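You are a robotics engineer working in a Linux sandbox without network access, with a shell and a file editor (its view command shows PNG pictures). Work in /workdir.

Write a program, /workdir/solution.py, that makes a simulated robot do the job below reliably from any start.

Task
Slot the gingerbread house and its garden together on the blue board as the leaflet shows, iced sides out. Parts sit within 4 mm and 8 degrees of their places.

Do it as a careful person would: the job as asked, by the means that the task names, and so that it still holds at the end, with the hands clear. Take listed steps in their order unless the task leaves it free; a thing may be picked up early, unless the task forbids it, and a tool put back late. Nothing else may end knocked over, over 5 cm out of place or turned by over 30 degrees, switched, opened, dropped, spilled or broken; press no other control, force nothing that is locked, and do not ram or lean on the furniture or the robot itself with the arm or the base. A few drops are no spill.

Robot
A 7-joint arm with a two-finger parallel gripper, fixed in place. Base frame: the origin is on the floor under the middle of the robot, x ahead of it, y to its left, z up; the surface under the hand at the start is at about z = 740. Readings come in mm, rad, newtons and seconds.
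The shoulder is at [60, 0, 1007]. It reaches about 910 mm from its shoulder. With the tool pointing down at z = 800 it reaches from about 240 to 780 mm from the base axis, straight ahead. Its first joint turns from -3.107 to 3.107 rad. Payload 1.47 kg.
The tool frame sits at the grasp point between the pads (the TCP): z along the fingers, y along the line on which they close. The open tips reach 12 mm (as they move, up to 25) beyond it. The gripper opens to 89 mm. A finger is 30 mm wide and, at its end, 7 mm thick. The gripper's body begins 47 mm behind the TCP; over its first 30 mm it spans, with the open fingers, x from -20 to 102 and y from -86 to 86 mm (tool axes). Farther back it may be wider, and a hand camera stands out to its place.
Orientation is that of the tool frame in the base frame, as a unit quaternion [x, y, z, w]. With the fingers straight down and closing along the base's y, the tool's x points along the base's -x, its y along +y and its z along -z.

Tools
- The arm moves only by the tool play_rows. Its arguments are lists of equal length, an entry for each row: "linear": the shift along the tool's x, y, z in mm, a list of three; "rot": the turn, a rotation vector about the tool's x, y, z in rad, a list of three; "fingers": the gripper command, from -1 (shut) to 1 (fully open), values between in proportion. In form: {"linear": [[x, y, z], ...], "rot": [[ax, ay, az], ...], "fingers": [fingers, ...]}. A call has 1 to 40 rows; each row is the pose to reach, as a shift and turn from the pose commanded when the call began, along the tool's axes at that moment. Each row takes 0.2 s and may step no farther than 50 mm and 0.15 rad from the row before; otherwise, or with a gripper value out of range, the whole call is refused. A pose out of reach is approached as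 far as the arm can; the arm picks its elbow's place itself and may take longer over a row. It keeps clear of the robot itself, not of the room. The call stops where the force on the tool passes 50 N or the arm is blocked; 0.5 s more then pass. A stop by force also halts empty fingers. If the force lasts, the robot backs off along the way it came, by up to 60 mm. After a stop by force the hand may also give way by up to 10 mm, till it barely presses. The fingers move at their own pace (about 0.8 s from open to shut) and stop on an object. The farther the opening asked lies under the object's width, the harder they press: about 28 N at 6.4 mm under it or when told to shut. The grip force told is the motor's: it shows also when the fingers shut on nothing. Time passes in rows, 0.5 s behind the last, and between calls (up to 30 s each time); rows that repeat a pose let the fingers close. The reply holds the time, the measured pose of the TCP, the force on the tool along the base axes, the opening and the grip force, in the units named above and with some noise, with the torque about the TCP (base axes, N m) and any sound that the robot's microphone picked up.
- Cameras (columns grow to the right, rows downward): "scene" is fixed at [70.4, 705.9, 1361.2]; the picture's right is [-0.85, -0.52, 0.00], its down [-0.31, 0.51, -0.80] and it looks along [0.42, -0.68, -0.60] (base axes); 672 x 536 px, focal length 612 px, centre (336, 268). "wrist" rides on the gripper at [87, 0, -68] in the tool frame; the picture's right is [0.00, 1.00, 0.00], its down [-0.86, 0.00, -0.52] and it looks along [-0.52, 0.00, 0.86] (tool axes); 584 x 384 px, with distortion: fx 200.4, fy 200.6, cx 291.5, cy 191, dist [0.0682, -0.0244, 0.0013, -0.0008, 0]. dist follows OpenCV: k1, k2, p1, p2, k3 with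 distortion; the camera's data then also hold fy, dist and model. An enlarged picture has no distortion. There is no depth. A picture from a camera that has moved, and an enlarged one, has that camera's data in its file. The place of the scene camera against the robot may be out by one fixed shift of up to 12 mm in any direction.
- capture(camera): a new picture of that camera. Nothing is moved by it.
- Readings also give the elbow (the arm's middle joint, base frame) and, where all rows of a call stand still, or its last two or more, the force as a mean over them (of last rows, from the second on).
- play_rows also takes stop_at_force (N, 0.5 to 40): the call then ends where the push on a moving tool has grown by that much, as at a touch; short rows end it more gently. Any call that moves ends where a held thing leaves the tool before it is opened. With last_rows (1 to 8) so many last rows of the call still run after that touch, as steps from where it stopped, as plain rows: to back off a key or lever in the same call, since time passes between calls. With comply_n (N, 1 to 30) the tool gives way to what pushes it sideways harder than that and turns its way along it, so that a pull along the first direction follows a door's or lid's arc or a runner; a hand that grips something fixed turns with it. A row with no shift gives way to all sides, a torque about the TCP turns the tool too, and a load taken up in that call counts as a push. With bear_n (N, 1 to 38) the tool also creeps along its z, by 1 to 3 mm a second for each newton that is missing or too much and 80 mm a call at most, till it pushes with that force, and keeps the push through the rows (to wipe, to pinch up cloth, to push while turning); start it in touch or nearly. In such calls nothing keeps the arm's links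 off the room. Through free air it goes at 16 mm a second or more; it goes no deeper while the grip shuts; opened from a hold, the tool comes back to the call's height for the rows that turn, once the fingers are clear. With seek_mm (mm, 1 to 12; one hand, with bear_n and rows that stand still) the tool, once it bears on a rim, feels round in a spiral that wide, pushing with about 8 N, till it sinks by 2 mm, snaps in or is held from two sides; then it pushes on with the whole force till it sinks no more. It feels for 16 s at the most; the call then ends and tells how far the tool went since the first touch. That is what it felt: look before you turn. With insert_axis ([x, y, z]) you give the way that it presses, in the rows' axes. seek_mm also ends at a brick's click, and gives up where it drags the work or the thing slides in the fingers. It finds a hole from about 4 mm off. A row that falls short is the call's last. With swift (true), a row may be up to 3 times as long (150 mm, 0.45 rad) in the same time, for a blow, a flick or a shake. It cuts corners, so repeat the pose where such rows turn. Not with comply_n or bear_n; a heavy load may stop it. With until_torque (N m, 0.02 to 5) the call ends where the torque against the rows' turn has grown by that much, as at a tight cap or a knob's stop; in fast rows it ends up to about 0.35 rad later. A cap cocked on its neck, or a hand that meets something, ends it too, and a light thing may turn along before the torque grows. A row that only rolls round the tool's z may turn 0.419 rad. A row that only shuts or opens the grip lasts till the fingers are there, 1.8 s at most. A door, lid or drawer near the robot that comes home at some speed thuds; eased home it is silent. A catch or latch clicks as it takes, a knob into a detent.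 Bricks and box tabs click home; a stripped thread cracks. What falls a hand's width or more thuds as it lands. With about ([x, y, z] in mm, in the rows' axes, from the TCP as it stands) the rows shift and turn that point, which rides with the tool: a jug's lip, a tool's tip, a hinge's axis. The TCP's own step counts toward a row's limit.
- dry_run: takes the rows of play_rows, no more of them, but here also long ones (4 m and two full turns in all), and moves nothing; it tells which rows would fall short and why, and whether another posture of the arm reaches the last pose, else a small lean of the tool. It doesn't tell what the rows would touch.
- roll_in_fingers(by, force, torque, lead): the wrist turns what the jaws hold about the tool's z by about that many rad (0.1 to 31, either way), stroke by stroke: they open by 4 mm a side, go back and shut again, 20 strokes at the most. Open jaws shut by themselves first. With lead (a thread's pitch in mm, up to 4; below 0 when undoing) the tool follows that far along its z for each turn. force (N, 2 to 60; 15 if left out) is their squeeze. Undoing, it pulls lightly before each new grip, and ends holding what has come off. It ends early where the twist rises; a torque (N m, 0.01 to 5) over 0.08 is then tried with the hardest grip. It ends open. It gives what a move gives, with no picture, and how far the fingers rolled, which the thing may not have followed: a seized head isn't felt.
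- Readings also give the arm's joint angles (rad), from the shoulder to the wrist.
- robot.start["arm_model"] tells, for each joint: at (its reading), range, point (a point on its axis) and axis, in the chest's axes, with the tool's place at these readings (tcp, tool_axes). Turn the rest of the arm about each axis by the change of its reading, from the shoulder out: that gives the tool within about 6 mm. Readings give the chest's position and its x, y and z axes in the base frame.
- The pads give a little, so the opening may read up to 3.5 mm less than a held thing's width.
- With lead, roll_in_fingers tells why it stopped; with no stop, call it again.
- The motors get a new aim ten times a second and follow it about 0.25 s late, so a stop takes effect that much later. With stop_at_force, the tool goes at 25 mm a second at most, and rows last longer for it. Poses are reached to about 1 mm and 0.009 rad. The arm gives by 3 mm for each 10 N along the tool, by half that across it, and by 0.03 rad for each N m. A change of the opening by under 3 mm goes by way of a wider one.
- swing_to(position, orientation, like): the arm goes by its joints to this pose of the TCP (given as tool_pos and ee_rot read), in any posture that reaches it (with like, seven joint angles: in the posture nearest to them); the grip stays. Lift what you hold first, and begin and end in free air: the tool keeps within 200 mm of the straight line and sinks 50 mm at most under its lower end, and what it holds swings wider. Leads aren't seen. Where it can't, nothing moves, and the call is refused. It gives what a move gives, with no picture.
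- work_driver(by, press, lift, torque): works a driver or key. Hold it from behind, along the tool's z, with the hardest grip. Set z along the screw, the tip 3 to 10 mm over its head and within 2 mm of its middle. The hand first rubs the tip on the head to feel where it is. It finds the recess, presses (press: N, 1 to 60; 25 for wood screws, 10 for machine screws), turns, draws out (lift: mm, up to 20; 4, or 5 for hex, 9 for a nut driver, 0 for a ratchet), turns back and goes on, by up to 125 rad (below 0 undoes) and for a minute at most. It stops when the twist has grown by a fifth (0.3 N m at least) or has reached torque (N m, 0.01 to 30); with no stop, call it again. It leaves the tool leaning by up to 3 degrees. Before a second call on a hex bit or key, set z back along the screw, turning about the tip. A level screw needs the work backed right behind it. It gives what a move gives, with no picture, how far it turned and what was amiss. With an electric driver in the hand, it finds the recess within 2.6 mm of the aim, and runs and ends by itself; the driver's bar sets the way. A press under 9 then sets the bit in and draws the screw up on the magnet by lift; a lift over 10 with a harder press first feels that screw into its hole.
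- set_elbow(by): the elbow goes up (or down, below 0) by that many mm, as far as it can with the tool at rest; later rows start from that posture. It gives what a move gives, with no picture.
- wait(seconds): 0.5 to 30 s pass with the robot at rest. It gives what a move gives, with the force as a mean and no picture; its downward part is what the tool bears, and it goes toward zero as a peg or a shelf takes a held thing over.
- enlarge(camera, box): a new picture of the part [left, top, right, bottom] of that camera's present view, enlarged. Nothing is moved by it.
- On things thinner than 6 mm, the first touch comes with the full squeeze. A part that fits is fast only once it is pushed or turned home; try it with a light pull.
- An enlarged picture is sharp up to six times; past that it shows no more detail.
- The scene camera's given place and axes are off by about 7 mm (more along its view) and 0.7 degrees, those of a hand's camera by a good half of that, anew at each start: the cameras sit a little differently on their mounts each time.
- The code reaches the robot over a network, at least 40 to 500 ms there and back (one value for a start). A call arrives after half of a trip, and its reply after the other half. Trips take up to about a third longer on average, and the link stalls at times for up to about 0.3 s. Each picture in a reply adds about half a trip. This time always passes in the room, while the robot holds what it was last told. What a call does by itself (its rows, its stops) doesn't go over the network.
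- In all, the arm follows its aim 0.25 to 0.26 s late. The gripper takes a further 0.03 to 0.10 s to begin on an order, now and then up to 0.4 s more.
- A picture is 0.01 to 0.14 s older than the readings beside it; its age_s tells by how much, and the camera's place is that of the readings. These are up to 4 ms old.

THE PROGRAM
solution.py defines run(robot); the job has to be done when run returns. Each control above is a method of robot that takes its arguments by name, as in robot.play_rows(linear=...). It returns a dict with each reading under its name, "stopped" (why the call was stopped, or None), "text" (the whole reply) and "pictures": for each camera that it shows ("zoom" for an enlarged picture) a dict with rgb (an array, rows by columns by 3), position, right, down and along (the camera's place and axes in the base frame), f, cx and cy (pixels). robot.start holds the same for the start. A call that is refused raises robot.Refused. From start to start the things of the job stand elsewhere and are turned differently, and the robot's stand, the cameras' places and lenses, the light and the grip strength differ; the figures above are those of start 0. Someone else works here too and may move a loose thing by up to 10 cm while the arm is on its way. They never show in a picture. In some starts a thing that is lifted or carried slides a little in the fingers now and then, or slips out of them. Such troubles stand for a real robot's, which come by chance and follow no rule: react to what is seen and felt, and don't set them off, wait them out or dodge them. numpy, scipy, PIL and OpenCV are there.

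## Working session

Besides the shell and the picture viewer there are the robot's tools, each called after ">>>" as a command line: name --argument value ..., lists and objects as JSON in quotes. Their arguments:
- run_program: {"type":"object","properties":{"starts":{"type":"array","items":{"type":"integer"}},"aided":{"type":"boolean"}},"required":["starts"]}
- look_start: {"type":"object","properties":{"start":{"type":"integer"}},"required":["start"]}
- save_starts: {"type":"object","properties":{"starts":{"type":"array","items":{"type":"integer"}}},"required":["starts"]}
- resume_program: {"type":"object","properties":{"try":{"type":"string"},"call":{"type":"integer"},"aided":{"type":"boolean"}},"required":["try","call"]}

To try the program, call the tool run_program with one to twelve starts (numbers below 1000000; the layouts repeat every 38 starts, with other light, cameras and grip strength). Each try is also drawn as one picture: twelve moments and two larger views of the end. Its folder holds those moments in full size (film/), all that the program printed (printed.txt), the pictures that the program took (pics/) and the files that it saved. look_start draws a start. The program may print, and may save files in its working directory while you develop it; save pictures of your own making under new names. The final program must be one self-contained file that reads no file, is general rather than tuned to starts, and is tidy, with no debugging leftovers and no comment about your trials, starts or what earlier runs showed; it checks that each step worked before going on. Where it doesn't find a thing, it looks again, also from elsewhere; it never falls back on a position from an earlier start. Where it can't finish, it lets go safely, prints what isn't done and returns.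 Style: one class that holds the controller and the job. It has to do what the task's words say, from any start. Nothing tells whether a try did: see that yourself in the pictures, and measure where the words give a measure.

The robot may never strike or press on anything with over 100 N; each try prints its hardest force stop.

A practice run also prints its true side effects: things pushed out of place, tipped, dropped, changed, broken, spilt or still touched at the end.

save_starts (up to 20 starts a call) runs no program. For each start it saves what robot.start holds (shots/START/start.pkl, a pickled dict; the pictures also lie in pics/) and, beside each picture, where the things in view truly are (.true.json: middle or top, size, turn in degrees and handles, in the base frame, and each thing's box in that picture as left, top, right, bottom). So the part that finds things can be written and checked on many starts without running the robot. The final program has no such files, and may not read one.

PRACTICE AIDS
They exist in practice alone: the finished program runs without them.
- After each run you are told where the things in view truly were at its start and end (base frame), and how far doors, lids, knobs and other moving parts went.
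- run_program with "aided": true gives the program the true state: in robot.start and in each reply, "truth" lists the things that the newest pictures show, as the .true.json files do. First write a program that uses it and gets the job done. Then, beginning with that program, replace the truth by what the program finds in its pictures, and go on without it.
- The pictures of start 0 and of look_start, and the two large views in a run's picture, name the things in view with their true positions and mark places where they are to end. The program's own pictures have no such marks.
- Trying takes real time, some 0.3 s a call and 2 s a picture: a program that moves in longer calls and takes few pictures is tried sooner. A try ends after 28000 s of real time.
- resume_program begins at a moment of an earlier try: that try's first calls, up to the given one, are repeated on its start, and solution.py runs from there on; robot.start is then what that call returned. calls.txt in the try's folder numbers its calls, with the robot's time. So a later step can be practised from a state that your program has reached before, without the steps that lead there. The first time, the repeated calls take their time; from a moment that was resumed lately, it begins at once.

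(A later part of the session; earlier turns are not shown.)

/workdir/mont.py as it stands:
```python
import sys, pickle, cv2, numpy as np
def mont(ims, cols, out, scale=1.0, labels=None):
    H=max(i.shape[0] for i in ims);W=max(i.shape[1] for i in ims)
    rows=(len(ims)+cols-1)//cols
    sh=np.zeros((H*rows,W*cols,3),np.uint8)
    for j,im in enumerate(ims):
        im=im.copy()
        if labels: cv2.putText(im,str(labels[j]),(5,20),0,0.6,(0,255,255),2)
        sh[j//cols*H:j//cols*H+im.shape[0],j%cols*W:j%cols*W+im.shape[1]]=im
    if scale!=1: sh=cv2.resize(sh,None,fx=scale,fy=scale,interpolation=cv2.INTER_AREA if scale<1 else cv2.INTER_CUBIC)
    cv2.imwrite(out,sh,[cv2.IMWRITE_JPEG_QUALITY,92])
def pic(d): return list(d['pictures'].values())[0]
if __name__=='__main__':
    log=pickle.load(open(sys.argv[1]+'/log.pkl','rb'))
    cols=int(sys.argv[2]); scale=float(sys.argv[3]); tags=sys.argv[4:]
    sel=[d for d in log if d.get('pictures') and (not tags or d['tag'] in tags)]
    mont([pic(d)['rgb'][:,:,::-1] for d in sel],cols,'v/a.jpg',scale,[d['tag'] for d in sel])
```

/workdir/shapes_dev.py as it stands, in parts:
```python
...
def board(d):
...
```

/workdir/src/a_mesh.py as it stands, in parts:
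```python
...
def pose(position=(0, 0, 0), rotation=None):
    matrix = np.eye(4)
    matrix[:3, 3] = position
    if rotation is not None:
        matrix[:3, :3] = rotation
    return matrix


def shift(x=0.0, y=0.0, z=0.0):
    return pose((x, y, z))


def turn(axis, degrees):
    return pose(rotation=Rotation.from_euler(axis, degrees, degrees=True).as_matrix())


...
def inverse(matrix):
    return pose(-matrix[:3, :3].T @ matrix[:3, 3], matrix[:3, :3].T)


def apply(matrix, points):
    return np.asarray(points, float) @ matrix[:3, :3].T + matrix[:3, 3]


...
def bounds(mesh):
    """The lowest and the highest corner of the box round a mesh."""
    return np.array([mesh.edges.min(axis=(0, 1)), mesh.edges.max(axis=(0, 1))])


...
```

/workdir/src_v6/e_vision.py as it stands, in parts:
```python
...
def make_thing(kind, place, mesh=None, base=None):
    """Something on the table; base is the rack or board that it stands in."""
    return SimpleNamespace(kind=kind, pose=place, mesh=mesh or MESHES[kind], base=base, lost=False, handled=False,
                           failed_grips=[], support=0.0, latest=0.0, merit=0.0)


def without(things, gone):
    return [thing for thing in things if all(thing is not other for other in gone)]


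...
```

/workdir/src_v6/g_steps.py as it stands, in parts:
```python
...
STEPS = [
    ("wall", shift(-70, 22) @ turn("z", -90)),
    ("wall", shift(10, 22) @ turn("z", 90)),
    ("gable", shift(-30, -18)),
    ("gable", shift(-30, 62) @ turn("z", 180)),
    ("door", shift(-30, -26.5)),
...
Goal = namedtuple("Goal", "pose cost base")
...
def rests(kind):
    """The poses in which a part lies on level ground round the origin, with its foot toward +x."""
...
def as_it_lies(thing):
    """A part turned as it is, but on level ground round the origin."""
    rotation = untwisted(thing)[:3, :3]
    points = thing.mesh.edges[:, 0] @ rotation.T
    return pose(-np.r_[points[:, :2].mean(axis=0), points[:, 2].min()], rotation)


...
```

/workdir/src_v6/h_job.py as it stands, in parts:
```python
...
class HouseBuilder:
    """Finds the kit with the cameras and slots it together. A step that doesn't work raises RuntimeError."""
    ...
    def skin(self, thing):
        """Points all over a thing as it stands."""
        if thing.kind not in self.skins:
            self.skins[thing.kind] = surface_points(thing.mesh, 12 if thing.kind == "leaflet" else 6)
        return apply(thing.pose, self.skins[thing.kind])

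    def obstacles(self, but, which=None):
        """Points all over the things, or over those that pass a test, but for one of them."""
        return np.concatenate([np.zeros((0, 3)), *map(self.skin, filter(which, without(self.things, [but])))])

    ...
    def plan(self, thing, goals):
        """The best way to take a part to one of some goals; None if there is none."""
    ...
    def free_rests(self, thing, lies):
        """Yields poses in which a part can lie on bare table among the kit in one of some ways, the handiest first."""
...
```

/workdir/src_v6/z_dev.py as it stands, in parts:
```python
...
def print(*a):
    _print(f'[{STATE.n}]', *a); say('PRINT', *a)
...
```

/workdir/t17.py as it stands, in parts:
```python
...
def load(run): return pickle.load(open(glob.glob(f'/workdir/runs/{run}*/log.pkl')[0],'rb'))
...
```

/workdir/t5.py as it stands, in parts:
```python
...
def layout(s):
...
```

```bash
cd /workdir; cat runs/040_start99/printed.txt | head -40; wc -l runs/040_start99/calls.txt; cat pv.py; cat seg.sh; ./seg.sh 041_start100 150 170 | cut -c1-220
```

```text
Part 1: the wall slipped out of the fingers
Part 9: the short tree slipped out of the fingers
Part 12: the lollipop slipped out of the fingers
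Part 13: the fence slipped out of the fingers
Part 13: no fence can be reached
Part 13: no fence can be reached
Part 13: no fence can be reached
Part 13: no fence can be reached
Part 13: no fence can be reached
Part 13: no fence can be reached
Part 13: no fence can be reached
Not in place: fence
1015 runs/040_start99/calls.txt
# pv.py RUN scale cols N... : montage of a run's own pictures
import sys,cv2
from mont import mont
run,s,cols=sys.argv[1],float(sys.argv[2]),int(sys.argv[3])
ims=[cv2.resize(cv2.imread(f'runs/{run}/pics/{int(n):03d}_zoom.png'),None,fx=s,fy=s,interpolation=cv2.INTER_CUBIC) for n in sys.argv[4:]]
mont(ims,cols,'v/a.jpg',1,sys.argv[4:])
#!/bin/bash
awk -v a=$2 -v b=$3 '{s=$0; sub(/^\[ */,"",s); n=s+0; if(n>=a&&n<=b)print}' runs/$1/trace.txt | grep -v "fit mount" | sed -E 's/ +/ /g; s/\[ /[/g; s/ [0-9]+s\]/]/; s/stopped in row [0-9]+: //; s/; the commanded pose.*\|/ |/; s/the force on the tool changed by as much as was asked/touch/' | cut -c1-140
[153] slide -0.2 truth-fit [0.3 -0.8 -0.5]
[153] fit board moved [-0.51 -0.19 -0.09] [0.02 0.02 0.02] sup 0.96/0.92 at [467. -42. 753.]
[153] fit gable moved [0.29 0.12 -0.17] [-0.06 0. -0.01] sup 0.96/0.95 truth-fit [0. -0.9 -0.3]
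[153] fit wall moved [-0.09 -0.82 -0.01] [0.27 -0.07 0.48] sup 0.96/0.97 truth-fit [0.3 -0.8 -0.6]
[153] fit wall moved [-0.36 0.65 -0.02] [-0.13 -0.06 0.11] sup 0.90/0.89 truth-fit [0.5 0.2 -0.3]
[153] icing gable 0.108 2946 expected True
[153] misfit True [1.62 0.2 ]
[153] do_step 4
[153] inspect door
[153] examine door
[153] REFUSED swing_to it found no way there; nothing moved {'position': [310.86039834231053, -163.13534763371965, 950.7660539577395], 'like
[156] fit garden rack moved [-0.71 0.53 -0.08] [-0.03 0.02 -0.23] sup 0.98/0.98 at [484. -293. 751.]
[156] fit door moved [-1.11 0.69 -0.49] [0.57 0.08 0.2 ] sup 1.00/1.00 truth-fit [0.4 -0.6 -0.3]
[156] icing door 0.171 611 expected True
[156] plan_move door
[156] plan 4.5 to board w 30 open 38 back 0.0 at [-0. -21. 37.] lean 25 24
[156] pick door
[161] fit door moved [0.14 0.03 0.32] [-0.05 -0.1 -0.76] sup 1.00/1.00 truth-fit [0.4 -0.5 -0.6]
[162] follow {'stop_at_force': 5} True err [-0.41 0.22 -0.5 ] F [-0.8, 0.3, 0.1] w 37.7 0.0
[163] follow {} True err [-0.51 0.32 -0.5 ] F [0.6, 0.3, 0.9] w 30.0 7.6
[164] !! pick RuntimeError('a move fell short: out of reach')
[164] !! do_step RuntimeError('a move fell short: out of reach')
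[164] PRINT Part 5: a move fell short: out of reach
[164] put_back 
[165] slot_in 
[166] line_up garden rack
[169] slide -0.2 truth-fit [-0.4 -0.2 -0.8]
[169] fit garden rack moved [-0.15 -0.1 0.02] [0. 0.02 -0.19] sup 0.97/0.99 at [484. -293. 751.]
[169] fit door moved [0.15 1.3 0.08] [1.38 -0.34 0.53] sup 0.83/0.80 truth-fit [-1.1 0.1 -0.9]
[170] line_up garden rack
```

```bash
cd /workdir; python - <<'E'
import pickle,numpy as np
L=pickle.load(open('runs/041_start100/log.pkl','rb'))
for c in L['calls'][156:166]:
    print(c['n'],c['name'], {k:(v if k not in('linear','rot','fingers') else (len(v),np.round(v[-1],2).tolist())) for k,v in c['kw'].items()})
    r=c['reply']
    if 'tool_pos' in r: print('   ',r['tool_pos'],r['joint angles'], r['elbow'])
    if c['n']==164: print(r['text'])
E
cat src/c_kin.py
```

```text
157 swing_to {'position': [403.46989795311265, -198.5543003337543, 957.3686327665654], 'like': [0.1255167591953177, -0.6351208693813972, -0.6784463068635962, 2.676323755659334, -0.5978032169921123, 0.6177694640095227, -2.825271954205536], 'orientation': [0.2044166587339263, 0.9554688815463055, -0.0436777756834391, 0.2082913774981019]}
    [403.8, -198.7, 958.3] [0.14, -0.641, -0.689, 2.672, -0.611, 0.625, -2.817] [-75.2, -52.0, 1263.7]
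158 play_rows {'linear': (2, [0.0, 0.0, 0.0]), 'rot': (2, [0.0, 0.0, 0.0]), 'fingers': (2, -0.15)}
    [403.6, -198.7, 958.3] [0.138, -0.642, -0.689, 2.674, -0.611, 0.625, -2.817] [-75.2, -52.0, 1263.7]
159 play_rows {'linear': (6, [45.93, -0.19, 100.44]), 'rot': (6, [0.0, 0.0, 0.0]), 'fingers': (6, -0.15)}
    [404.5, -197.7, 848.4] [0.187, -0.264, -0.881, 2.8, -0.682, 0.126, -2.779] [26.6, -47.8, 1299.6]
160 wait {'seconds': 0.5}
    [404.3, -197.8, 848.6] [0.185, -0.265, -0.88, 2.801, -0.684, 0.126, -2.777] [26.6, -47.8, 1299.6]
161 enlarge {'camera': 'wrist', 'box': [201, 121, 371, 233]}
162 play_rows {'linear': (15, [23.99, 0.26, 54.8]), 'rot': (15, [0.01, -0.0, 0.01]), 'fingers': (15, -0.15), 'stop_at_force': 5}
    [404.1, -198.4, 786.6] [2.087, -0.08, -2.704, 2.838, -0.246, -0.197, -3.079] [112.2, -50.9, 1296.2]
163 play_rows {'linear': (2, [0.0, 0.0, 0.0]), 'rot': (2, [0.0, 0.0, 0.0]), 'fingers': (2, -0.41)}
    [404.0, -198.3, 786.6] [2.087, -0.08, -2.702, 2.838, -0.244, -0.197, -3.081] [112.2, -50.9, 1296.2]
164 play_rows {'linear': (11, [-70.38, -0.14, -154.98]), 'rot': (11, [-0.0, -0.0, 0.0]), 'fingers': (11, -0.41)}
    [405.7, -199.5, 801.1] [1.646, -0.049, -2.381, 2.786, -0.798, -0.131, -2.635] [99.8, -49.0, 1299.2]
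time: 296.1
tool_pos: [405.7, -199.5, 801.1]
ee_rot: [0.211, 0.954, -0.045, 0.209]
ft_force: [-0.1, -0.1, 0.1]
torque: [0.0, -0.03, 0.0]
grip_width: 30.0
gripper_force: 8.4
joint angles: [1.646, -0.049, -2.381, 2.786, -0.798, -0.131, -2.635]
elbow: [99.8, -49.0, 1299.2]
out of reach, approached as far as the arm can: row 2 (row 2: the arm can't take that pose from this posture; short by 6.0 mm and 0.0 rad)
joints allow a turn about the tool's z of: [6.283, -0.873]
chest position: [0.0, -0.1, 1007.1]
chest axes: [[1.0, 0.0, 0.0], [0.0, 1.0, 0.0], [0.0, 0.0, 1.0]]
165 play_rows {'linear': (7, [-65.25, 0.37, -141.97]), 'rot': (7, [0.0, 0.0, 0.0]), 'fingers': (7, -0.41)}
    [405.9, -200.7, 955.9] [0.429, -0.812, -0.932, 2.63, -0.923, 0.791, -2.58] [-95.3, -118.6, 1228.4]
166 swing_to {'position': [403.46989795311265, -198.5543003337543, 957.3686327665654], 'like': [0.1255167591953177, -0.6351208693813972, -0.6784463068635962, 2.676323755659334, -0.5978032169921123, 0.6177694640095227, -2.825271954205536], 'orientation': [0.2044166587339263, 0.9554688815463055, -0.0436777756834391, 0.2082913774981019]}
    [404.2, -199.0, 957.3] [0.136, -0.635, -0.689, 2.672, -0.606, 0.623, -2.819] [-74.7, -52.0, 1265.9]


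# ---------------------------------------------------------------- the arm's kinematics

def forward(model, joints):
    """For n joint vectors: the tool's poses (n, 4, 4) and each joint's point and axis (n, 7, 3)."""
    joints = np.atleast_2d(joints)
    rotation, offset = np.tile(np.eye(3), (len(joints), 1, 1)), np.zeros((len(joints), 3))
    points, axes = [], []
    for k in range(7):
        points.append(rotation @ model.points[k] + offset)
        axes.append(rotation @ model.axes[k])
        angle = (joints[:, k] - model.at[k])[:, None, None]
        skew = np.cross(np.eye(3), model.axes[k])
        rotation = rotation @ (np.eye(3) + np.sin(angle) * skew + (1 - np.cos(angle)) * (skew @ skew))
        offset = points[-1] - rotation @ model.points[k]
    tools = np.tile(np.eye(4), (len(joints), 1, 1))
    tools[:, :3, :3], tools[:, :3, 3] = rotation @ model.tool[:3, :3], rotation @ model.tool[:3, 3] + offset
    return tools, np.stack(points, axis=1), np.stack(axes, axis=1)


def solve_joints(model, goals, joints, steps=40):
    """Joint vectors for n tool poses, near the given ones and off the joints' ends, and each one's miss (mm)."""
    joints, lever = np.array(joints, float), 300.0
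    low, high = model.range.T
    for step in range(steps + 1):
        tools, points, axes = forward(model, joints)
        twist = Rotation.from_matrix(goals[:, :3, :3] @ tools[:, :3, :3].transpose(0, 2, 1)).as_rotvec()
        error = np.c_[(goals[:, :3, 3] - tools[:, :3, 3]) / lever, twist]
        if step == steps:
            return joints, np.linalg.norm(error, axis=1) * lever
        jacobian = np.concatenate([np.cross(axes, tools[:, None, :3, 3] - points) / lever, axes], axis=2)
        wish = 0.6 * (np.clip(joints, low + 0.45, high - 0.45) - joints)
        wish[:, [2, 4]] -= 0.08 * joints[:, [2, 4]]
        wish *= step < steps - 6
        rest = error - np.einsum("nk,nki->ni", wish, jacobian)
        gram = jacobian.transpose(0, 2, 1) @ jacobian + 1e-3 * np.eye(6)
        change = wish + (jacobian @ np.linalg.solve(gram, rest[..., None]))[..., 0]
        change /= np.maximum(1, np.abs(change).max(axis=1, keepdims=True) / 0.4)
        joints = np.clip(joints + change, low + 0.03, high - 0.03)


def arm_model(start):
    given, chest = start["arm_model"], pose(start["chest position"], np.array(start["chest axes"]).T)
    tool = pose(given["tcp"], Rotation.from_matrix(np.array(given["tool_axes"]).T).as_matrix())
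    return SimpleNamespace(at=np.array(given["at"]), range=np.array(given["range"]), tool=chest @ tool,
                           points=apply(chest, given["point"]), axes=unit(np.array(given["axis"]) @ chest[:3, :3].T))


def beyond_reach(model, tools):
    """By how many mm the arm is too short for tool poses (below 0: to spare)."""
    hub = tools[..., :3, 3] - 247 * tools[..., :3, 2] - model.points[1]
    along = (hub * tools[..., :3, 2]).sum(axis=-1)
    aside = np.sqrt(np.maximum((hub ** 2).sum(axis=-1) - along ** 2, 0))
    return np.hypot(along, aside - 76) - 649


def within_reach(model, tool, spare=14):
    """The tool pose, drawn toward the robot as far as it takes to reach it."""
    inward = np.r_[unit(model.points[1, :2] - tool[:2, 3]), 0]
    tools = np.tile(tool, (100, 1, 1))
    tools[:, :3, 3] += np.arange(100)[:, None] * 4 * inward
    return tools[(beyond_reach(model, tools) < -spare).argmax()]


def posture(model, tool, near=None):
    """The handiest joint angles for a tool pose, and their cost (infinite if there are none)."""
    bearing = np.arctan2(*(tool[:2, 3] - 150 * tool[:2, 2] - model.points[1, :2])[::-1])
    seeds = [(bearing + swivel, 0.2, -swivel, 1.8, 0, 1.2, roll)
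             for swivel, roll in product((0, -0.6, 0.6), (-2.3, 0, 2.3))]
    joints, short = solve_joints(model, np.tile(tool, (len(seeds), 1, 1)), seeds)
    margins = np.minimum(joints - model.range[:, 0], model.range[:, 1] - joints)
    costs = 0.4 * np.abs(joints[:, [2, 4]]).sum(axis=1) + 5 * np.maximum(0.35 - margins, 0).sum(axis=1)
    costs += 25 * np.maximum(joints[:, 3] - 2.8, 0)     # folded so tightly, the wrist comes near the robot's body
    if near is not None:
        costs += 0.1 * np.abs(joints - near).sum(axis=1)
    costs[short > 1.5] = np.inf
    return joints[costs.argmin()], costs.min()
```

```bash
cd /workdir; ls runs/040_start99 runs/040_start99/film; ls runs/040_start99/pics | tr '\n' ' ' | tail -c 1800; sed -n 600,680p runs/040_start99/calls.txt | cut -c1-150
```

```text
runs/040_start99:
calls.txt
film
film.png
pics
printed.txt
solution.py

runs/040_start99/film:
00_0s.png
01_60s.png
02_110s.png
03_186s.png
04_296s.png
05_466s.png
06_678s.png
07_883s.png
08_1089s.png
09_1389s.png
10_1766s.png
11_2186s.png
json 759_zoom.png 762_zoom.json 762_zoom.png 765_zoom.json 765_zoom.png 768_zoom.json 768_zoom.png 771_zoom.json 771_zoom.png 774_zoom.json 774_zoom.png 777_zoom.json 777_zoom.png 787_zoom.json 787_zoom.png 790_zoom.json 790_zoom.png 793_zoom.json 793_zoom.png 796_zoom.json 796_zoom.png 799_zoom.json 799_zoom.png 802_zoom.json 802_zoom.png 805_zoom.json 805_zoom.png 808_zoom.json 808_zoom.png 811_zoom.json 811_zoom.png 814_zoom.json 814_zoom.png 817_zoom.json 817_zoom.png 827_zoom.json 827_zoom.png 830_zoom.json 830_zoom.png 833_zoom.json 833_zoom.png 836_zoom.json 836_zoom.png 839_zoom.json 839_zoom.png 842_zoom.json 842_zoom.png 845_zoom.json 845_zoom.png 848_zoom.json 848_zoom.png 851_zoom.json 851_zoom.png 854_zoom.json 854_zoom.png 857_zoom.json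 857_zoom.png 867_zoom.json 867_zoom.png 870_zoom.json 870_zoom.png 873_zoom.json 873_zoom.png 876_zoom.json 876_zoom.png 879_zoom.json 879_zoom.png 882_zoom.json 882_zoom.png 885_zoom.json 885_zoom.png 888_zoom.json 888_zoom.png 891_zoom.json 891_zoom.png 894_zoom.json 894_zoom.png 897_zoom.json 897_zoom.png 907_zoom.json 907_zoom.png 910_zoom.json 910_zoom.png 913_zoom.json 913_zoom.png 916_zoom.json 916_zoom.png 919_zoom.json 919_zoom.png 922_zoom.json 922_zoom.png 925_zoom.json 925_zoom.png 928_zoom.json 928_zoom.png 931_zoom.json 931_zoom.png 934_zoom.json 934_zoom.png 937_zoom.json 937_zoom.png 947_zoom.json 947_zoom.png 950_zoom.json 950_zoom.png 953_zoom.json 953_zoom.png 956_zoom.json 956_zoom.png 959_zoom.json 959_zoom.png 962_zoom.json 962_zoom.png 965_zoom.json 965_zoom.png 968_zoom.json 968_zoom.png 971_zoom.json 971_zoom.png 974_zoom.json 974_zoom.png 977_zoom.json 977_zoom.png 987_zoom.json 987_zoom.png 990_zoom.json 990_zoom.png 993_zoom.json 993_zoom.png 996_zoom.json 996_zoom.png 999_zoom.json 999_zoom.png 600 1100.9 s play_rows
601 1102.0 s wait
602 1102.2 s enlarge
603 1106.6 s play_rows
604 1108.1 s play_rows
605 1110.7 s play_rows
606 1112.1 s swing_to
607 1114.0 s play_rows
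608 1115.5 s swing_to
609 1116.7 s wait
610 1116.8 s enlarge
611 1122.2 s swing_to
612 1123.4 s wait
613 1123.5 s enlarge
614 1127.7 s swing_to
615 1128.8 s wait
616 1128.9 s enlarge
617 1130.5 s swing_to
618 1131.7 s wait
619 1131.8 s enlarge
620 1133.4 s swing_to
621 1134.5 s wait
622 1134.6 s enlarge
623 1138.8 s swing_to
624 1140.0 s wait
625 1140.1 s enlarge
626 1142.8 s swing_to
627 1143.9 s wait
628 1144.0 s enlarge
629 1146.3 s swing_to
630 1147.5 s wait
631 1147.6 s enlarge
632 1150.2 s swing_to
633 1151.4 s wait
634 1151.5 s enlarge
635 1156.8 s swing_to
636 1157.9 s wait
637 1158.0 s enlarge
638 1162.6 s swing_to
639 1163.7 s wait
640 1163.8 s enlarge
641 1197.6 s swing_to
642 1199.8 s play_rows
643 1201.7 s play_rows
644 1207.2 s play_rows
645 1209.6 s play_rows
646 1211.5 s play_rows
647 1213.0 s swing_to
648 1214.2 s wait
649 1214.3 s enlarge
650 1218.8 s swing_to
651 1219.9 s wait
652 1220.1 s enlarge
653 1222.8 s swing_to
654 1223.9 s wait
655 1224.0 s enlarge
656 1225.6 s swing_to
657 1226.8 s wait
658 1226.9 s enlarge
659 1228.7 s swing_to
660 1229.8 s wait
661 1229.9 s enlarge
662 1234.2 s swing_to
663 1235.3 s wait
664 1235.4 s enlarge
665 1238.2 s swing_to
666 1239.3 s wait
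667 1239.4 s enlarge
668 1241.8 s swing_to
669 1242.9 s wait
670 1243.0 s enlarge
671 1245.6 s swing_to
672 1246.7 s wait
673 1246.9 s enlarge
674 1251.9 s swing_to
675 1253.0 s wait
676 1253.1 s enlarge
677 1257.7 s swing_to
678 1258.8 s wait
679 1258.9 s enlarge
680 1293.5 s swing_to
```

```bash
cd /workdir; python pv.py 040_start99 1 2 631 634 637 640
```

```text
[ WARN:0@0.015] global loadsave.cpp:275 findDecoder imread_('runs/040_start99/pics/631_zoom.png'): can't open/read file: check file path/integrity
Traceback (most recent call last):
  File "/workdir/pv.py", line 5, in <module>
    ims=[cv2.resize(cv2.imread(f'runs/{run}/pics/{int(n):03d}_zoom.png'),None,fx=s,fy=s,interpolation=cv2.INTER_CUBIC) for n in sys.argv[4:]]
         ~~~~~~~~~~^^^^^^^^^^^^^^^^^^^^^^^^^^^^^^^^^^^^^^^^^^^^^^^^^^^^^^^^^^^^^^^^^^^^^^^^^^^^^^^^^^^^^^^^^^^^^^^^^^^
cv2.error: OpenCV(4.12.0) /io/opencv/modules/imgproc/src/resize.cpp:4208: error: (-215:Assertion failed) !ssize.empty() in function 'resize'
```

View /workdir/v/a.jpg

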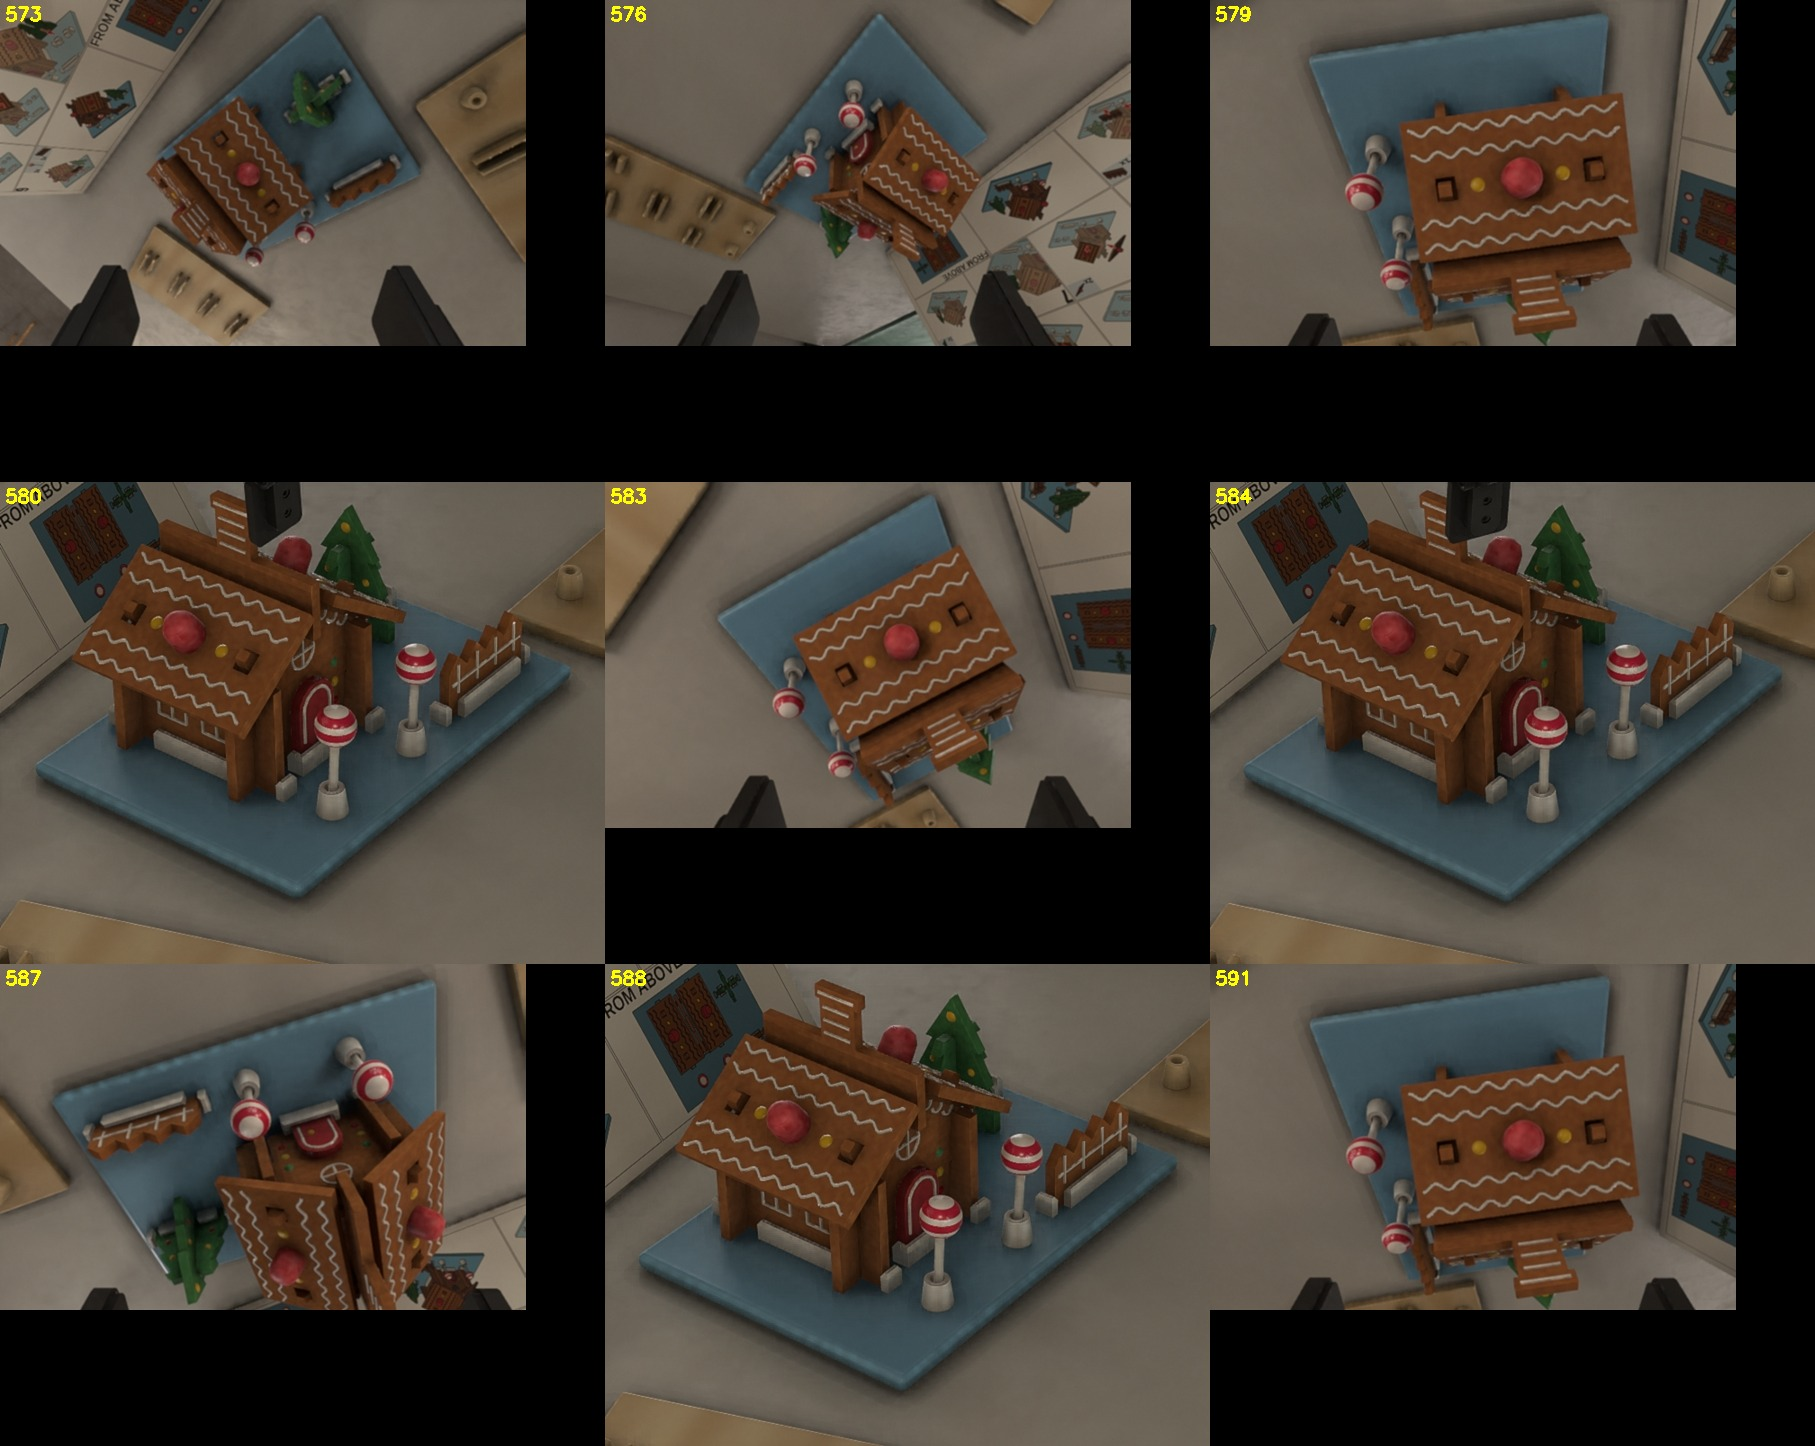

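```bash
cd /workdir; ls runs/040_start99/pics | grep -E '^6[2-7].*png' | tr '\n' ' '; python pv.py 040_start99 1 2 $(ls runs/040_start99/pics | grep -E '^6(3[3-9]|4[0-2]).*zoom.png' | cut -c1-3 | tail -2)  $(ls runs/040_start99/pics | grep -E '^6(4[7-9]|5[0-4]).*zoom.png' | cut -c1-3 | head -2)
```

```text
621_zoom.png 624_zoom.png 630_zoom.png 636_zoom.png 637_zoom.png 640_zoom.png 641_zoom.png 649_zoom.png 650_zoom.png 653_zoom.png 658_zoom.png 666_zoom.png 669_zoom.png 672_zoom.png 675_zoom.png 678_zoom.png 
```

View /workdir/v/a.jpg

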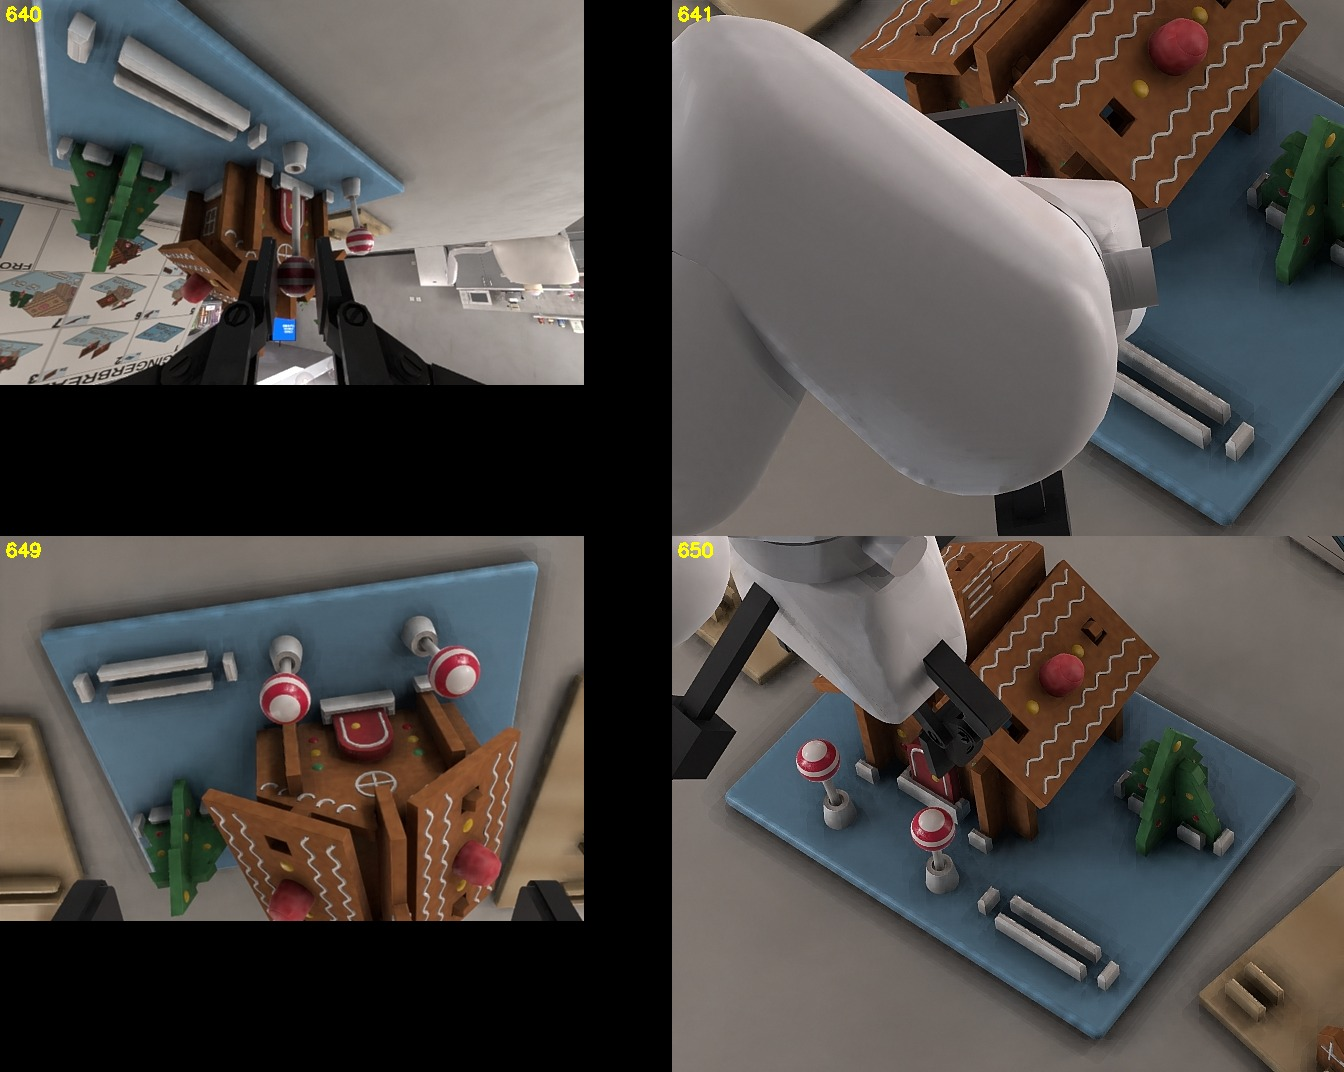

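```bash
cd /workdir; sed -n 1,191p src/a_mesh.py; grep -n "^def \|^@" src/e_vision.py src/f_find.py; cat t27.py; sed -n 1,30p t17.py
```

```text
"""Slots a gingerbread house and its garden together on the blue board, in the order of the leaflet.

The parts are modelled as solids and found by fitting their outlines to pictures. Each one is measured, gripped,
measured again in the fingers, pushed home under a force limit and looked at in its place. What slips or has been moved
is searched for and taken up again, by way of the table or a rack if it has to be turned.
"""
from collections import namedtuple
from contextlib import contextmanager
from functools import lru_cache
from itertools import combinations, product
from types import SimpleNamespace

import cv2
import numpy as np
from scipy.ndimage import binary_erosion, gaussian_filter, gaussian_filter1d, maximum_filter
from scipy.spatial import cKDTree
from scipy.spatial.transform import Rotation


# ---------------------------------------------------------------- poses (4 x 4 matrices, mm)

def pose(position=(0, 0, 0), rotation=None):
    matrix = np.eye(4)
    matrix[:3, 3] = position
    if rotation is not None:
        matrix[:3, :3] = rotation
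    return matrix


def shift(x=0.0, y=0.0, z=0.0):
    return pose((x, y, z))


def turn(axis, degrees):
    return pose(rotation=Rotation.from_euler(axis, degrees, degrees=True).as_matrix())


def nudge(six):
    """The pose of a shift (mm) and a rotation vector (rad)."""
    return pose(six[:3], Rotation.from_rotvec(six[3:]).as_matrix())


def as_six(matrix):
    return np.r_[matrix[:3, 3], Rotation.from_matrix(matrix[:3, :3]).as_rotvec()]


def inverse(matrix):
    return pose(-matrix[:3, :3].T @ matrix[:3, 3], matrix[:3, :3].T)


def apply(matrix, points):
    return np.asarray(points, float) @ matrix[:3, :3].T + matrix[:3, 3]


def unit(vectors):
    return vectors / np.maximum(np.linalg.norm(vectors, axis=-1, keepdims=True), 1e-12)


def bearing_of(vector):
    """The direction of a vector on the level, in degrees from the base's x."""
    return np.degrees(np.arctan2(vector[1], vector[0]))


def slanted(spot, bearing, slope):
    """A direction that leans from the vertical; at the bearing 0 it leans from the robot toward a spot."""
    return apply(turn("z", bearing_of(spot) + bearing), (slope, 0, 1))


def gap_between(a, b):
    """Distance (mm) and angle (degrees) between two poses."""
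    six = as_six(inverse(a) @ b)
    return np.linalg.norm(six[:3]), np.degrees(np.linalg.norm(six[3:]))


# ---------------------------------------------------------------- solids

TABLE, BLUE, WHITE, WOOD, BISCUIT, GREEN, RED, BLACK = range(8)

# triangles with their colours; edges with the normals of the two faces that meet there
Mesh = namedtuple("Mesh", "triangles colours edges flanks")


def triangulate(ring):
    """Cuts a flat polygon into triangles by clipping its ears."""
    normal = np.cross(ring, np.roll(ring, -1, axis=0)).sum(axis=0)
    left, triangles = list(range(len(ring))), []
    while len(left) > 3:
        for k in range(len(left)):
            ear = [left[k - 1], left[k], left[(k + 1) % len(left)]]
            corners, others = ring[ear], ring[[i for i in left if i not in ear]]
            sides = np.roll(corners, -1, axis=0) - corners
            inside = (np.cross(sides[:, None], others - corners[:, None]) @ normal >= 0).all(axis=0)
            if np.cross(sides[0], sides[1]) @ normal > 0 and not inside.any():
                break
        triangles.append(ear)
        del left[k]
    return triangles + [left]


def loft(rings, colour, closed=True):
    """The solid through flat rings of equally many corners, each anticlockwise seen from the next one."""
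    rings = np.asarray(rings, float)
    count, size = rings.shape[:2]
    points = rings.reshape(-1, 3)
    faces = [[r * size + i, r * size + (i + 1) % size, (r + 1) * size + (i + 1) % size, (r + 1) * size + i]
             for r in range(count - 1) for i in range(size)]
    if closed:
        faces += [list(range(size))[::-1], list(range((count - 1) * size, count * size))]
    triangles, flanks = [], {}
    for face in faces:
        ring = points[face]
        normal = unit(np.cross(ring, np.roll(ring, -1, axis=0)).sum(axis=0))
        triangles += [ring[t] for t in (triangulate(ring) if len(face) > 4 else ([0, 1, 2], [0, 2, 3]))]
        for a, b in zip(face, face[1:] + face[:1]):
            flanks.setdefault((min(a, b), max(a, b)), []).append(normal)
    return Mesh(np.array(triangles), np.full(len(triangles), colour), points[np.array(list(flanks))],
                np.array([(normals[0], normals[-1] * (1 if len(normals) > 1 else -1)) for normals in flanks.values()]))


def join(meshes):
    return Mesh(*(np.concatenate(fields) for fields in zip(*meshes)))


def moved(mesh, matrix):
    return Mesh(apply(matrix, mesh.triangles), mesh.colours, apply(matrix, mesh.edges), mesh.flanks @ matrix[:3, :3].T)


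def block(x, y, length, width, foot, top, colour, bevel=0.0):
    """An upright box with its middle at x, y and a bevel round its top."""
    def ring(inset, z):
        return [(x + sx * (length / 2 - inset), y + sy * (width / 2 - inset), z)
                for sx, sy in ((-1, -1), (1, -1), (1, 1), (-1, 1))]
    return loft([ring(0, foot), ring(0, top - bevel)] + ([ring(bevel, top)] if bevel else []), colour)


def slab(length, width, thickness, radius, colour):
    """A box with rounded edges, the middle of its top at the origin."""
    def ring(inset, z):
        cut = 0.59 * (radius - inset) + 0.1
        half = [(length / 2 - inset, cut + inset - width / 2), (length / 2 - inset, width / 2 - inset - cut),
                (length / 2 - inset - cut, width / 2 - inset), (cut + inset - length / 2, width / 2 - inset)]
        return [(side * x, side * y, z) for side in (1, -1) for x, y in half]
    arc = [(radius * (1 - np.sin(t)), radius * (1 - np.cos(t))) for t in np.radians((0, 30, 60, 90))]
    lower = [ring(inset, rise - thickness) for inset, rise in arc]
    return loft(lower + [ring(inset, -drop) for inset, drop in arc[::-1]], colour)


def lathe(profile, colour, x=0.0, y=0.0, sides=16, closed=True):
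    """A turned solid from (radius, height) pairs."""
    angles = (np.arange(sides) + 0.5) * 2 * np.pi / sides
    return loft([np.c_[x + r * np.cos(angles), y + r * np.sin(angles), np.full(sides, z)] for r, z in profile],
                colour, closed)


def plate(half_outline, colour, thickness=6.5):
    """An upright plate from the right half of its outline (x, z), given from the foot up. Its iced face looks to -y.

    The plates are 7 mm thick, but look thinner with their rounded edges.
    """
    outline = list(half_outline) + [(-x, z) for x, z in half_outline[::-1] if x]
    return loft([[(x, y, z) for x, z in outline] for y in (thickness / 2, -thickness / 2)], colour)


def bounds(mesh):
    """The lowest and the highest corner of the box round a mesh."""
    return np.array([mesh.edges.min(axis=(0, 1)), mesh.edges.max(axis=(0, 1))])


def lattice(low, high, spacing):
    """Evenly spaced points that fill a box."""
    return np.stack(np.mgrid[tuple(slice(a, b, spacing) for a, b in zip(low, high))], axis=-1)


def cast(mesh, origin, rays):
    """What rays from one point meet first: distance (in ray lengths), colour and face normal."""
    corners = (mesh.triangles - origin).astype(np.float32)
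    normals = np.cross(corners[:, 1] - corners[:, 0], corners[:, 2] - corners[:, 0])
    heights = (normals * corners[:, 0]).sum(axis=1)
    facing = heights < 0
    corners, normals, heights, colours = corners[facing], normals[facing], heights[facing], mesh.colours[facing]
    distance, colour, normal = np.full(len(rays), np.inf), np.full(len(rays), TABLE), np.zeros((len(rays), 3))
    rays = rays.astype(np.float32)
    within = np.ones((len(rays), len(corners)), bool)
    for k in range(3):
        within &= rays @ np.cross(corners[:, k], corners[:, k - 1]).T >= 0
    ray, face = np.nonzero(within)
    reach = heights[face] / np.minimum((rays[ray] * normals[face]).sum(axis=1), -1e-9)
    order = np.argsort(-reach)
    ray, face = ray[order], face[order]
    distance[ray], colour[ray], normal[ray] = reach[order], colours[face], unit(normals[face])
    return distance, colour, normal
src/e_vision.py:11:def make_thing(kind, place, mesh=None, base=None):
src/e_vision.py:17:def without(things, gone):
src/e_vision.py:21:@contextmanager
src/e_vision.py:22:def supposing(thing, place):
src/e_vision.py:31:def extent(thing, margin):
src/e_vision.py:36:def world_mesh(things):
src/e_vision.py:40:def camera_pose(picture):
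src/e_vision.py:45:def make_view(picture, mount, hand):
src/e_vision.py:58:def camera(view):
src/e_vision.py:62:def project(view, points):
src/e_vision.py:68:def rays_through(view, pixels):
src/e_vision.py:74:def on_level(view, pixels, z):
src/e_vision.py:79:def in_picture(view, pixels, margin=0):
src/e_vision.py:83:def colour_map(view):
src/e_vision.py:91:def shadow_map(view, meshes):
src/e_vision.py:101:def blobs(view, colours, known, z):
src/e_vision.py:110:def pixel_grid(view, mesh, count):
src/e_vision.py:118:def match(view, mesh, rest, spot, radius):
src/e_vision.py:143:def outline(view, mesh, scene):
src/e_vision.py:168:def seek_edges(view, line, reach):
src/e_vision.py:186:def edge_equations(view, thing, scene, free, doubt):
src/e_vision.py:208:def loose(body, spread, frame=None):
src/e_vision.py:215:def fit(views, free, others, doubt):
src/e_vision.py:255:def shift_fit(views, thing, others, offsets, doubt):
src/f_find.py:10:def is_part(thing):
src/f_find.py:14:def grouped(base, riders):
src/f_find.py:20:def rack_parts(rack):
src/f_find.py:24:def unexplained(views, colours, known, z):
src/f_find.py:31:def find_solid(views, thing, known, table):
src/f_find.py:49:def sample(view, image, points):
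src/f_find.py:54:def fit_lollipop(views, spot, known, table):
src/f_find.py:82:def find_lollipop(views, known, table):
src/f_find.py:90:def evidence(view, thing, known, points):
src/f_find.py:107:def likely_spots(views, thing, known, table):
src/f_find.py:116:def climb(scores, turns, middles, chance):
src/f_find.py:130:def fit_plate(views, thing, spot, known, table):
src/f_find.py:167:def icing_share(view, thing, others):
src/f_find.py:183:def nearest_approach(first, second):
src/f_find.py:193:def find_leaflet(views, table):
from t17 import *
for a in sys.argv[1:]:
    run,n=a.split(':'); L=load(run); P=[p for p in L['plans'] if p['n']==int(n)][0]; B,th=builder(P)
    for k in range(3):
        t0=time.time(); p=B.plan_shove(th)
        print(a,th.kind,th.pose[:3,3],p and (p.way,'in board',B.board.pose[:3,:3].T@p.way,p.start[:3,3],round(lean(p.start))),'%.0fs'%(time.time()-t0),flush=True)
        if not p: break
        th.pose=shift(*(p.way-6*unit(p.way)))@th.pose; t0=time.time(); q=B.plan_move(th,P['place']); print('   then',describe(q),'%.0fs'%(time.time()-t0),flush=True)
        if q: break
# replay a logged plan: t17.py RUN N
import glob, pickle, time, sys
exec(''.join(open(f).read() for f in sorted(glob.glob('/workdir/src/[a-h]_*.py'))))
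np.set_printoptions(precision=1, suppress=True, linewidth=200)
def describe(p):
    return p and f"{p.cost:.1f} to {p.base.kind if p.base else p.goal[:2, 3].round()} w {p.grasp.width} open {p.grasp.opening:.0f} at {inverse(p.grasp.grip)[:3, 3].round()} lean {lean(p.pick.hover):.0f} {lean(p.put.hover):.0f}"
def load(run): return pickle.load(open(glob.glob(f'/workdir/runs/{run}*/log.pkl')[0],'rb'))
def builder(P):
    B=HouseBuilder(SimpleNamespace(start=pickle.load(open('shots/0/start.pkl','rb'))))
    B.model=SimpleNamespace(**P['model']); B.ground=np.array(P['ground']); B.table=P['table']
    B.things=[make_thing(k,p,Mesh(*m) if m else None) for k,p,m,_ in P['things']]
    B.board=[t for t in B.things if t.kind=='board'][0]
    return B,[t for t,x in zip(B.things,P['things']) if x[3]][0]
if __name__=='__main__':
    L=load(sys.argv[1])
    for n in sys.argv[2:]:
        P=[p for p in L['plans'] if p['n']==int(n)][0]; B,th=builder(P); t0=time.time()
        print(n,th.kind,describe(B.plan_move(th,P['place'])),'%.0fs'%(time.time()-t0))
```

```bash
cd /workdir; sed -n 1,40p src/e_vision.py; cat ed.py; cat > t41.py <<'E'
# coverage: flat poses on the board; t41.py SEED COUNT -> cov_SEED.pkl (the ungrippable ones)
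from t5 import *
def scene(s, step):
    start=pickle.load(open(f'shots/{s}/start.pkl','rb'))
    B=HouseBuilder(SimpleNamespace(start=start)); B.things=layout(s); B.board=[t for t in B.things if t.kind=='board'][0]
    B.ground=np.array([p for t in B.things for p in apply(t.pose,t.mesh.edges[:,0])[:,:2].tolist()])
    done=[]
    for k,(kind,place) in enumerate(STEPS[:step+1]):
        c=[t for t in B.things if t.kind==kind and not any(t is d for d in done)]
        if not c: c=[make_thing(kind,np.eye(4))]; B.things+=c
        th=c[0]; th.pose=B.board.pose@place; th.base=B.board; done.append(th)
    th.base=None; th.handled=True
    return B,th
def can_take(B,th):
    el=[Goal(r,0.0,None) for r in B.free_rests(th,[turn('z',y)@as_it_lies(th) for y in (0,180)])]
    return B.plan(th,el)
def sample(B,th,step,rng):
    others=without(B.things,[th]); pts=B.obstacles(th); pts=pts[pts[:,2]>753.5]; tree=cKDTree(pts)
    for _ in range(400):
        xy=STEPS[step][1][:2,3]+rng.normal(0,45,2)
        if abs(xy[0])>122 or abs(xy[1])>87: continue
        if step>=4 and -70<xy[0]<10 and -18<xy[1]<62: continue
        r=rests(th.kind); P=B.board.pose@shift(*xy)@turn('z',rng.uniform(0,360))@r[rng.integers(len(r))]
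        th.pose=P
        if tree.query(B.skin(th))[0].min()>2.2: return P
if __name__=='__main__':
    seed,count=map(int,sys.argv[1:3]); rng=np.random.default_rng(seed); out=[]
    for i in range(count):
        s=int(rng.integers(38)); step=int(rng.choice([4,5,8,9,10,11,12,12]))
        B,th=scene(s,step); P=sample(B,th,step,rng)
        if P is None: continue
        t0=time.time(); p=can_take(B,th); L=inverse(B.board.pose)@P
        print(s,step,th.kind,apply(L,bounds(th.mesh).mean(axis=0))[:2],'OK %.1f'%p.cost if p else 'NONE','%.0fs'%(time.time()-t0),flush=True)
        out.append((s,step,P,bool(p)))
        pickle.dump(out,open(f'cov_{seed}.pkl','wb'))
E
(timeout 400 python t41.py 1 70 > f1.txt & timeout 400 python t41.py 2 70 > f2.txt; wait); cat f1.txt f2.txt | awk '{k=$2" "$3; n[k]++; if($0~/NONE/)b[k]++} END{for(k in n)print k,n[k],b[k]+0}' | sort -n; grep -h NONE f1.txt f2.txt
```

```text
# ---------------------------------------------------------------- pictures

# For each colour: log(red / green), log(blue / green) and log(brightness), all taken against the table.
PALETTE = np.array([(0, 0, 0), (-0.33, 0.19, 0), (0, 0, 0.3), (0.14, -0.25, -0.1), (0.42, -0.45, -0.5),
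                    (-0.44, -0.42, -0.5), (0.75, 0.08, -0.5), (0, 0, -1.2)], np.float32)
CHANNEL_WEIGHTS = np.array([1, 1, 0.35], np.float32)


def make_thing(kind, place, mesh=None, base=None):
    """Something on the table; base is the rack or board that it stands in."""
    return SimpleNamespace(kind=kind, pose=place, mesh=mesh or MESHES[kind], base=base, lost=False, handled=False,
                           failed_grips=[], support=0.0, latest=0.0, merit=0.0)


def without(things, gone):
    return [thing for thing in things if all(thing is not other for other in gone)]


@contextmanager
def supposing(thing, place):
    """Lets a thing stand elsewhere for a while."""
    actual, thing.pose = thing.pose, place
    try:
        yield
    finally:
        thing.pose = actual


def extent(thing, margin):
    """The corners of a box round a thing."""
    return apply(thing.pose, box_corners(bounds(thing.mesh)[None] + [[-margin], [margin]]))


def world_mesh(things):
    return [moved(thing.mesh, thing.pose) for thing in things]


def camera_pose(picture):
def sub(path, old, new, count=1):
    path='/workdir/src/'+path; s=open(path).read(); assert s.count(old)>=1, (path, old); open(path,'w').write(s.replace(old,new,count))
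def between(path, a, b, new):
    path='/workdir/src/'+path; s=open(path).read(); i=s.index(a); k=s.index(b,i) if b else len(s); open(path,'w').write(s[:i]+new+s[k:])
4 door 4 0
5 ridge 8 1
8 short 12 2
9 tall 7 4
10 lollipop 8 1
11 lollipop 12 6
12 fence 21 5
2 8 short tree [82.8 -7.5] NONE 18s
25 10 lollipop [-94.8 -14.3] NONE 7s
24 12 fence [ 62.8 -32.1] NONE 47s
23 12 fence [ 85.  -34.2] NONE 48s
5 11 lollipop [ 29.6 -61.1] NONE 10s
28 8 short tree [ 66.9 -10.5] NONE 19s
22 9 tall tree [107.4  -7.9] NONE 7s
19 9 tall tree [86.3 -3.7] NONE 7s
19 9 tall tree [ 84.  -10.4] NONE 6s
19 12 fence [110.5 -14.8] NONE 31s
25 5 ridge [-110.   43.] NONE 19s
18 11 lollipop [ 55.  -21.3] NONE 9s
37 11 lollipop [59.4 -9.4] NONE 10s
24 11 lollipop [ 53.9 -17.6] NONE 8s
37 11 lollipop [35.1 63.5] NONE 9s
11 9 tall tree [94.6 -0.4] NONE 7s
3 12 fence [ 74.5 -18.4] NONE 42s
28 12 fence [ 90.1 -29.3] NONE 40s
5 11 lollipop [-35.4 -66.8] NONE 9s
```

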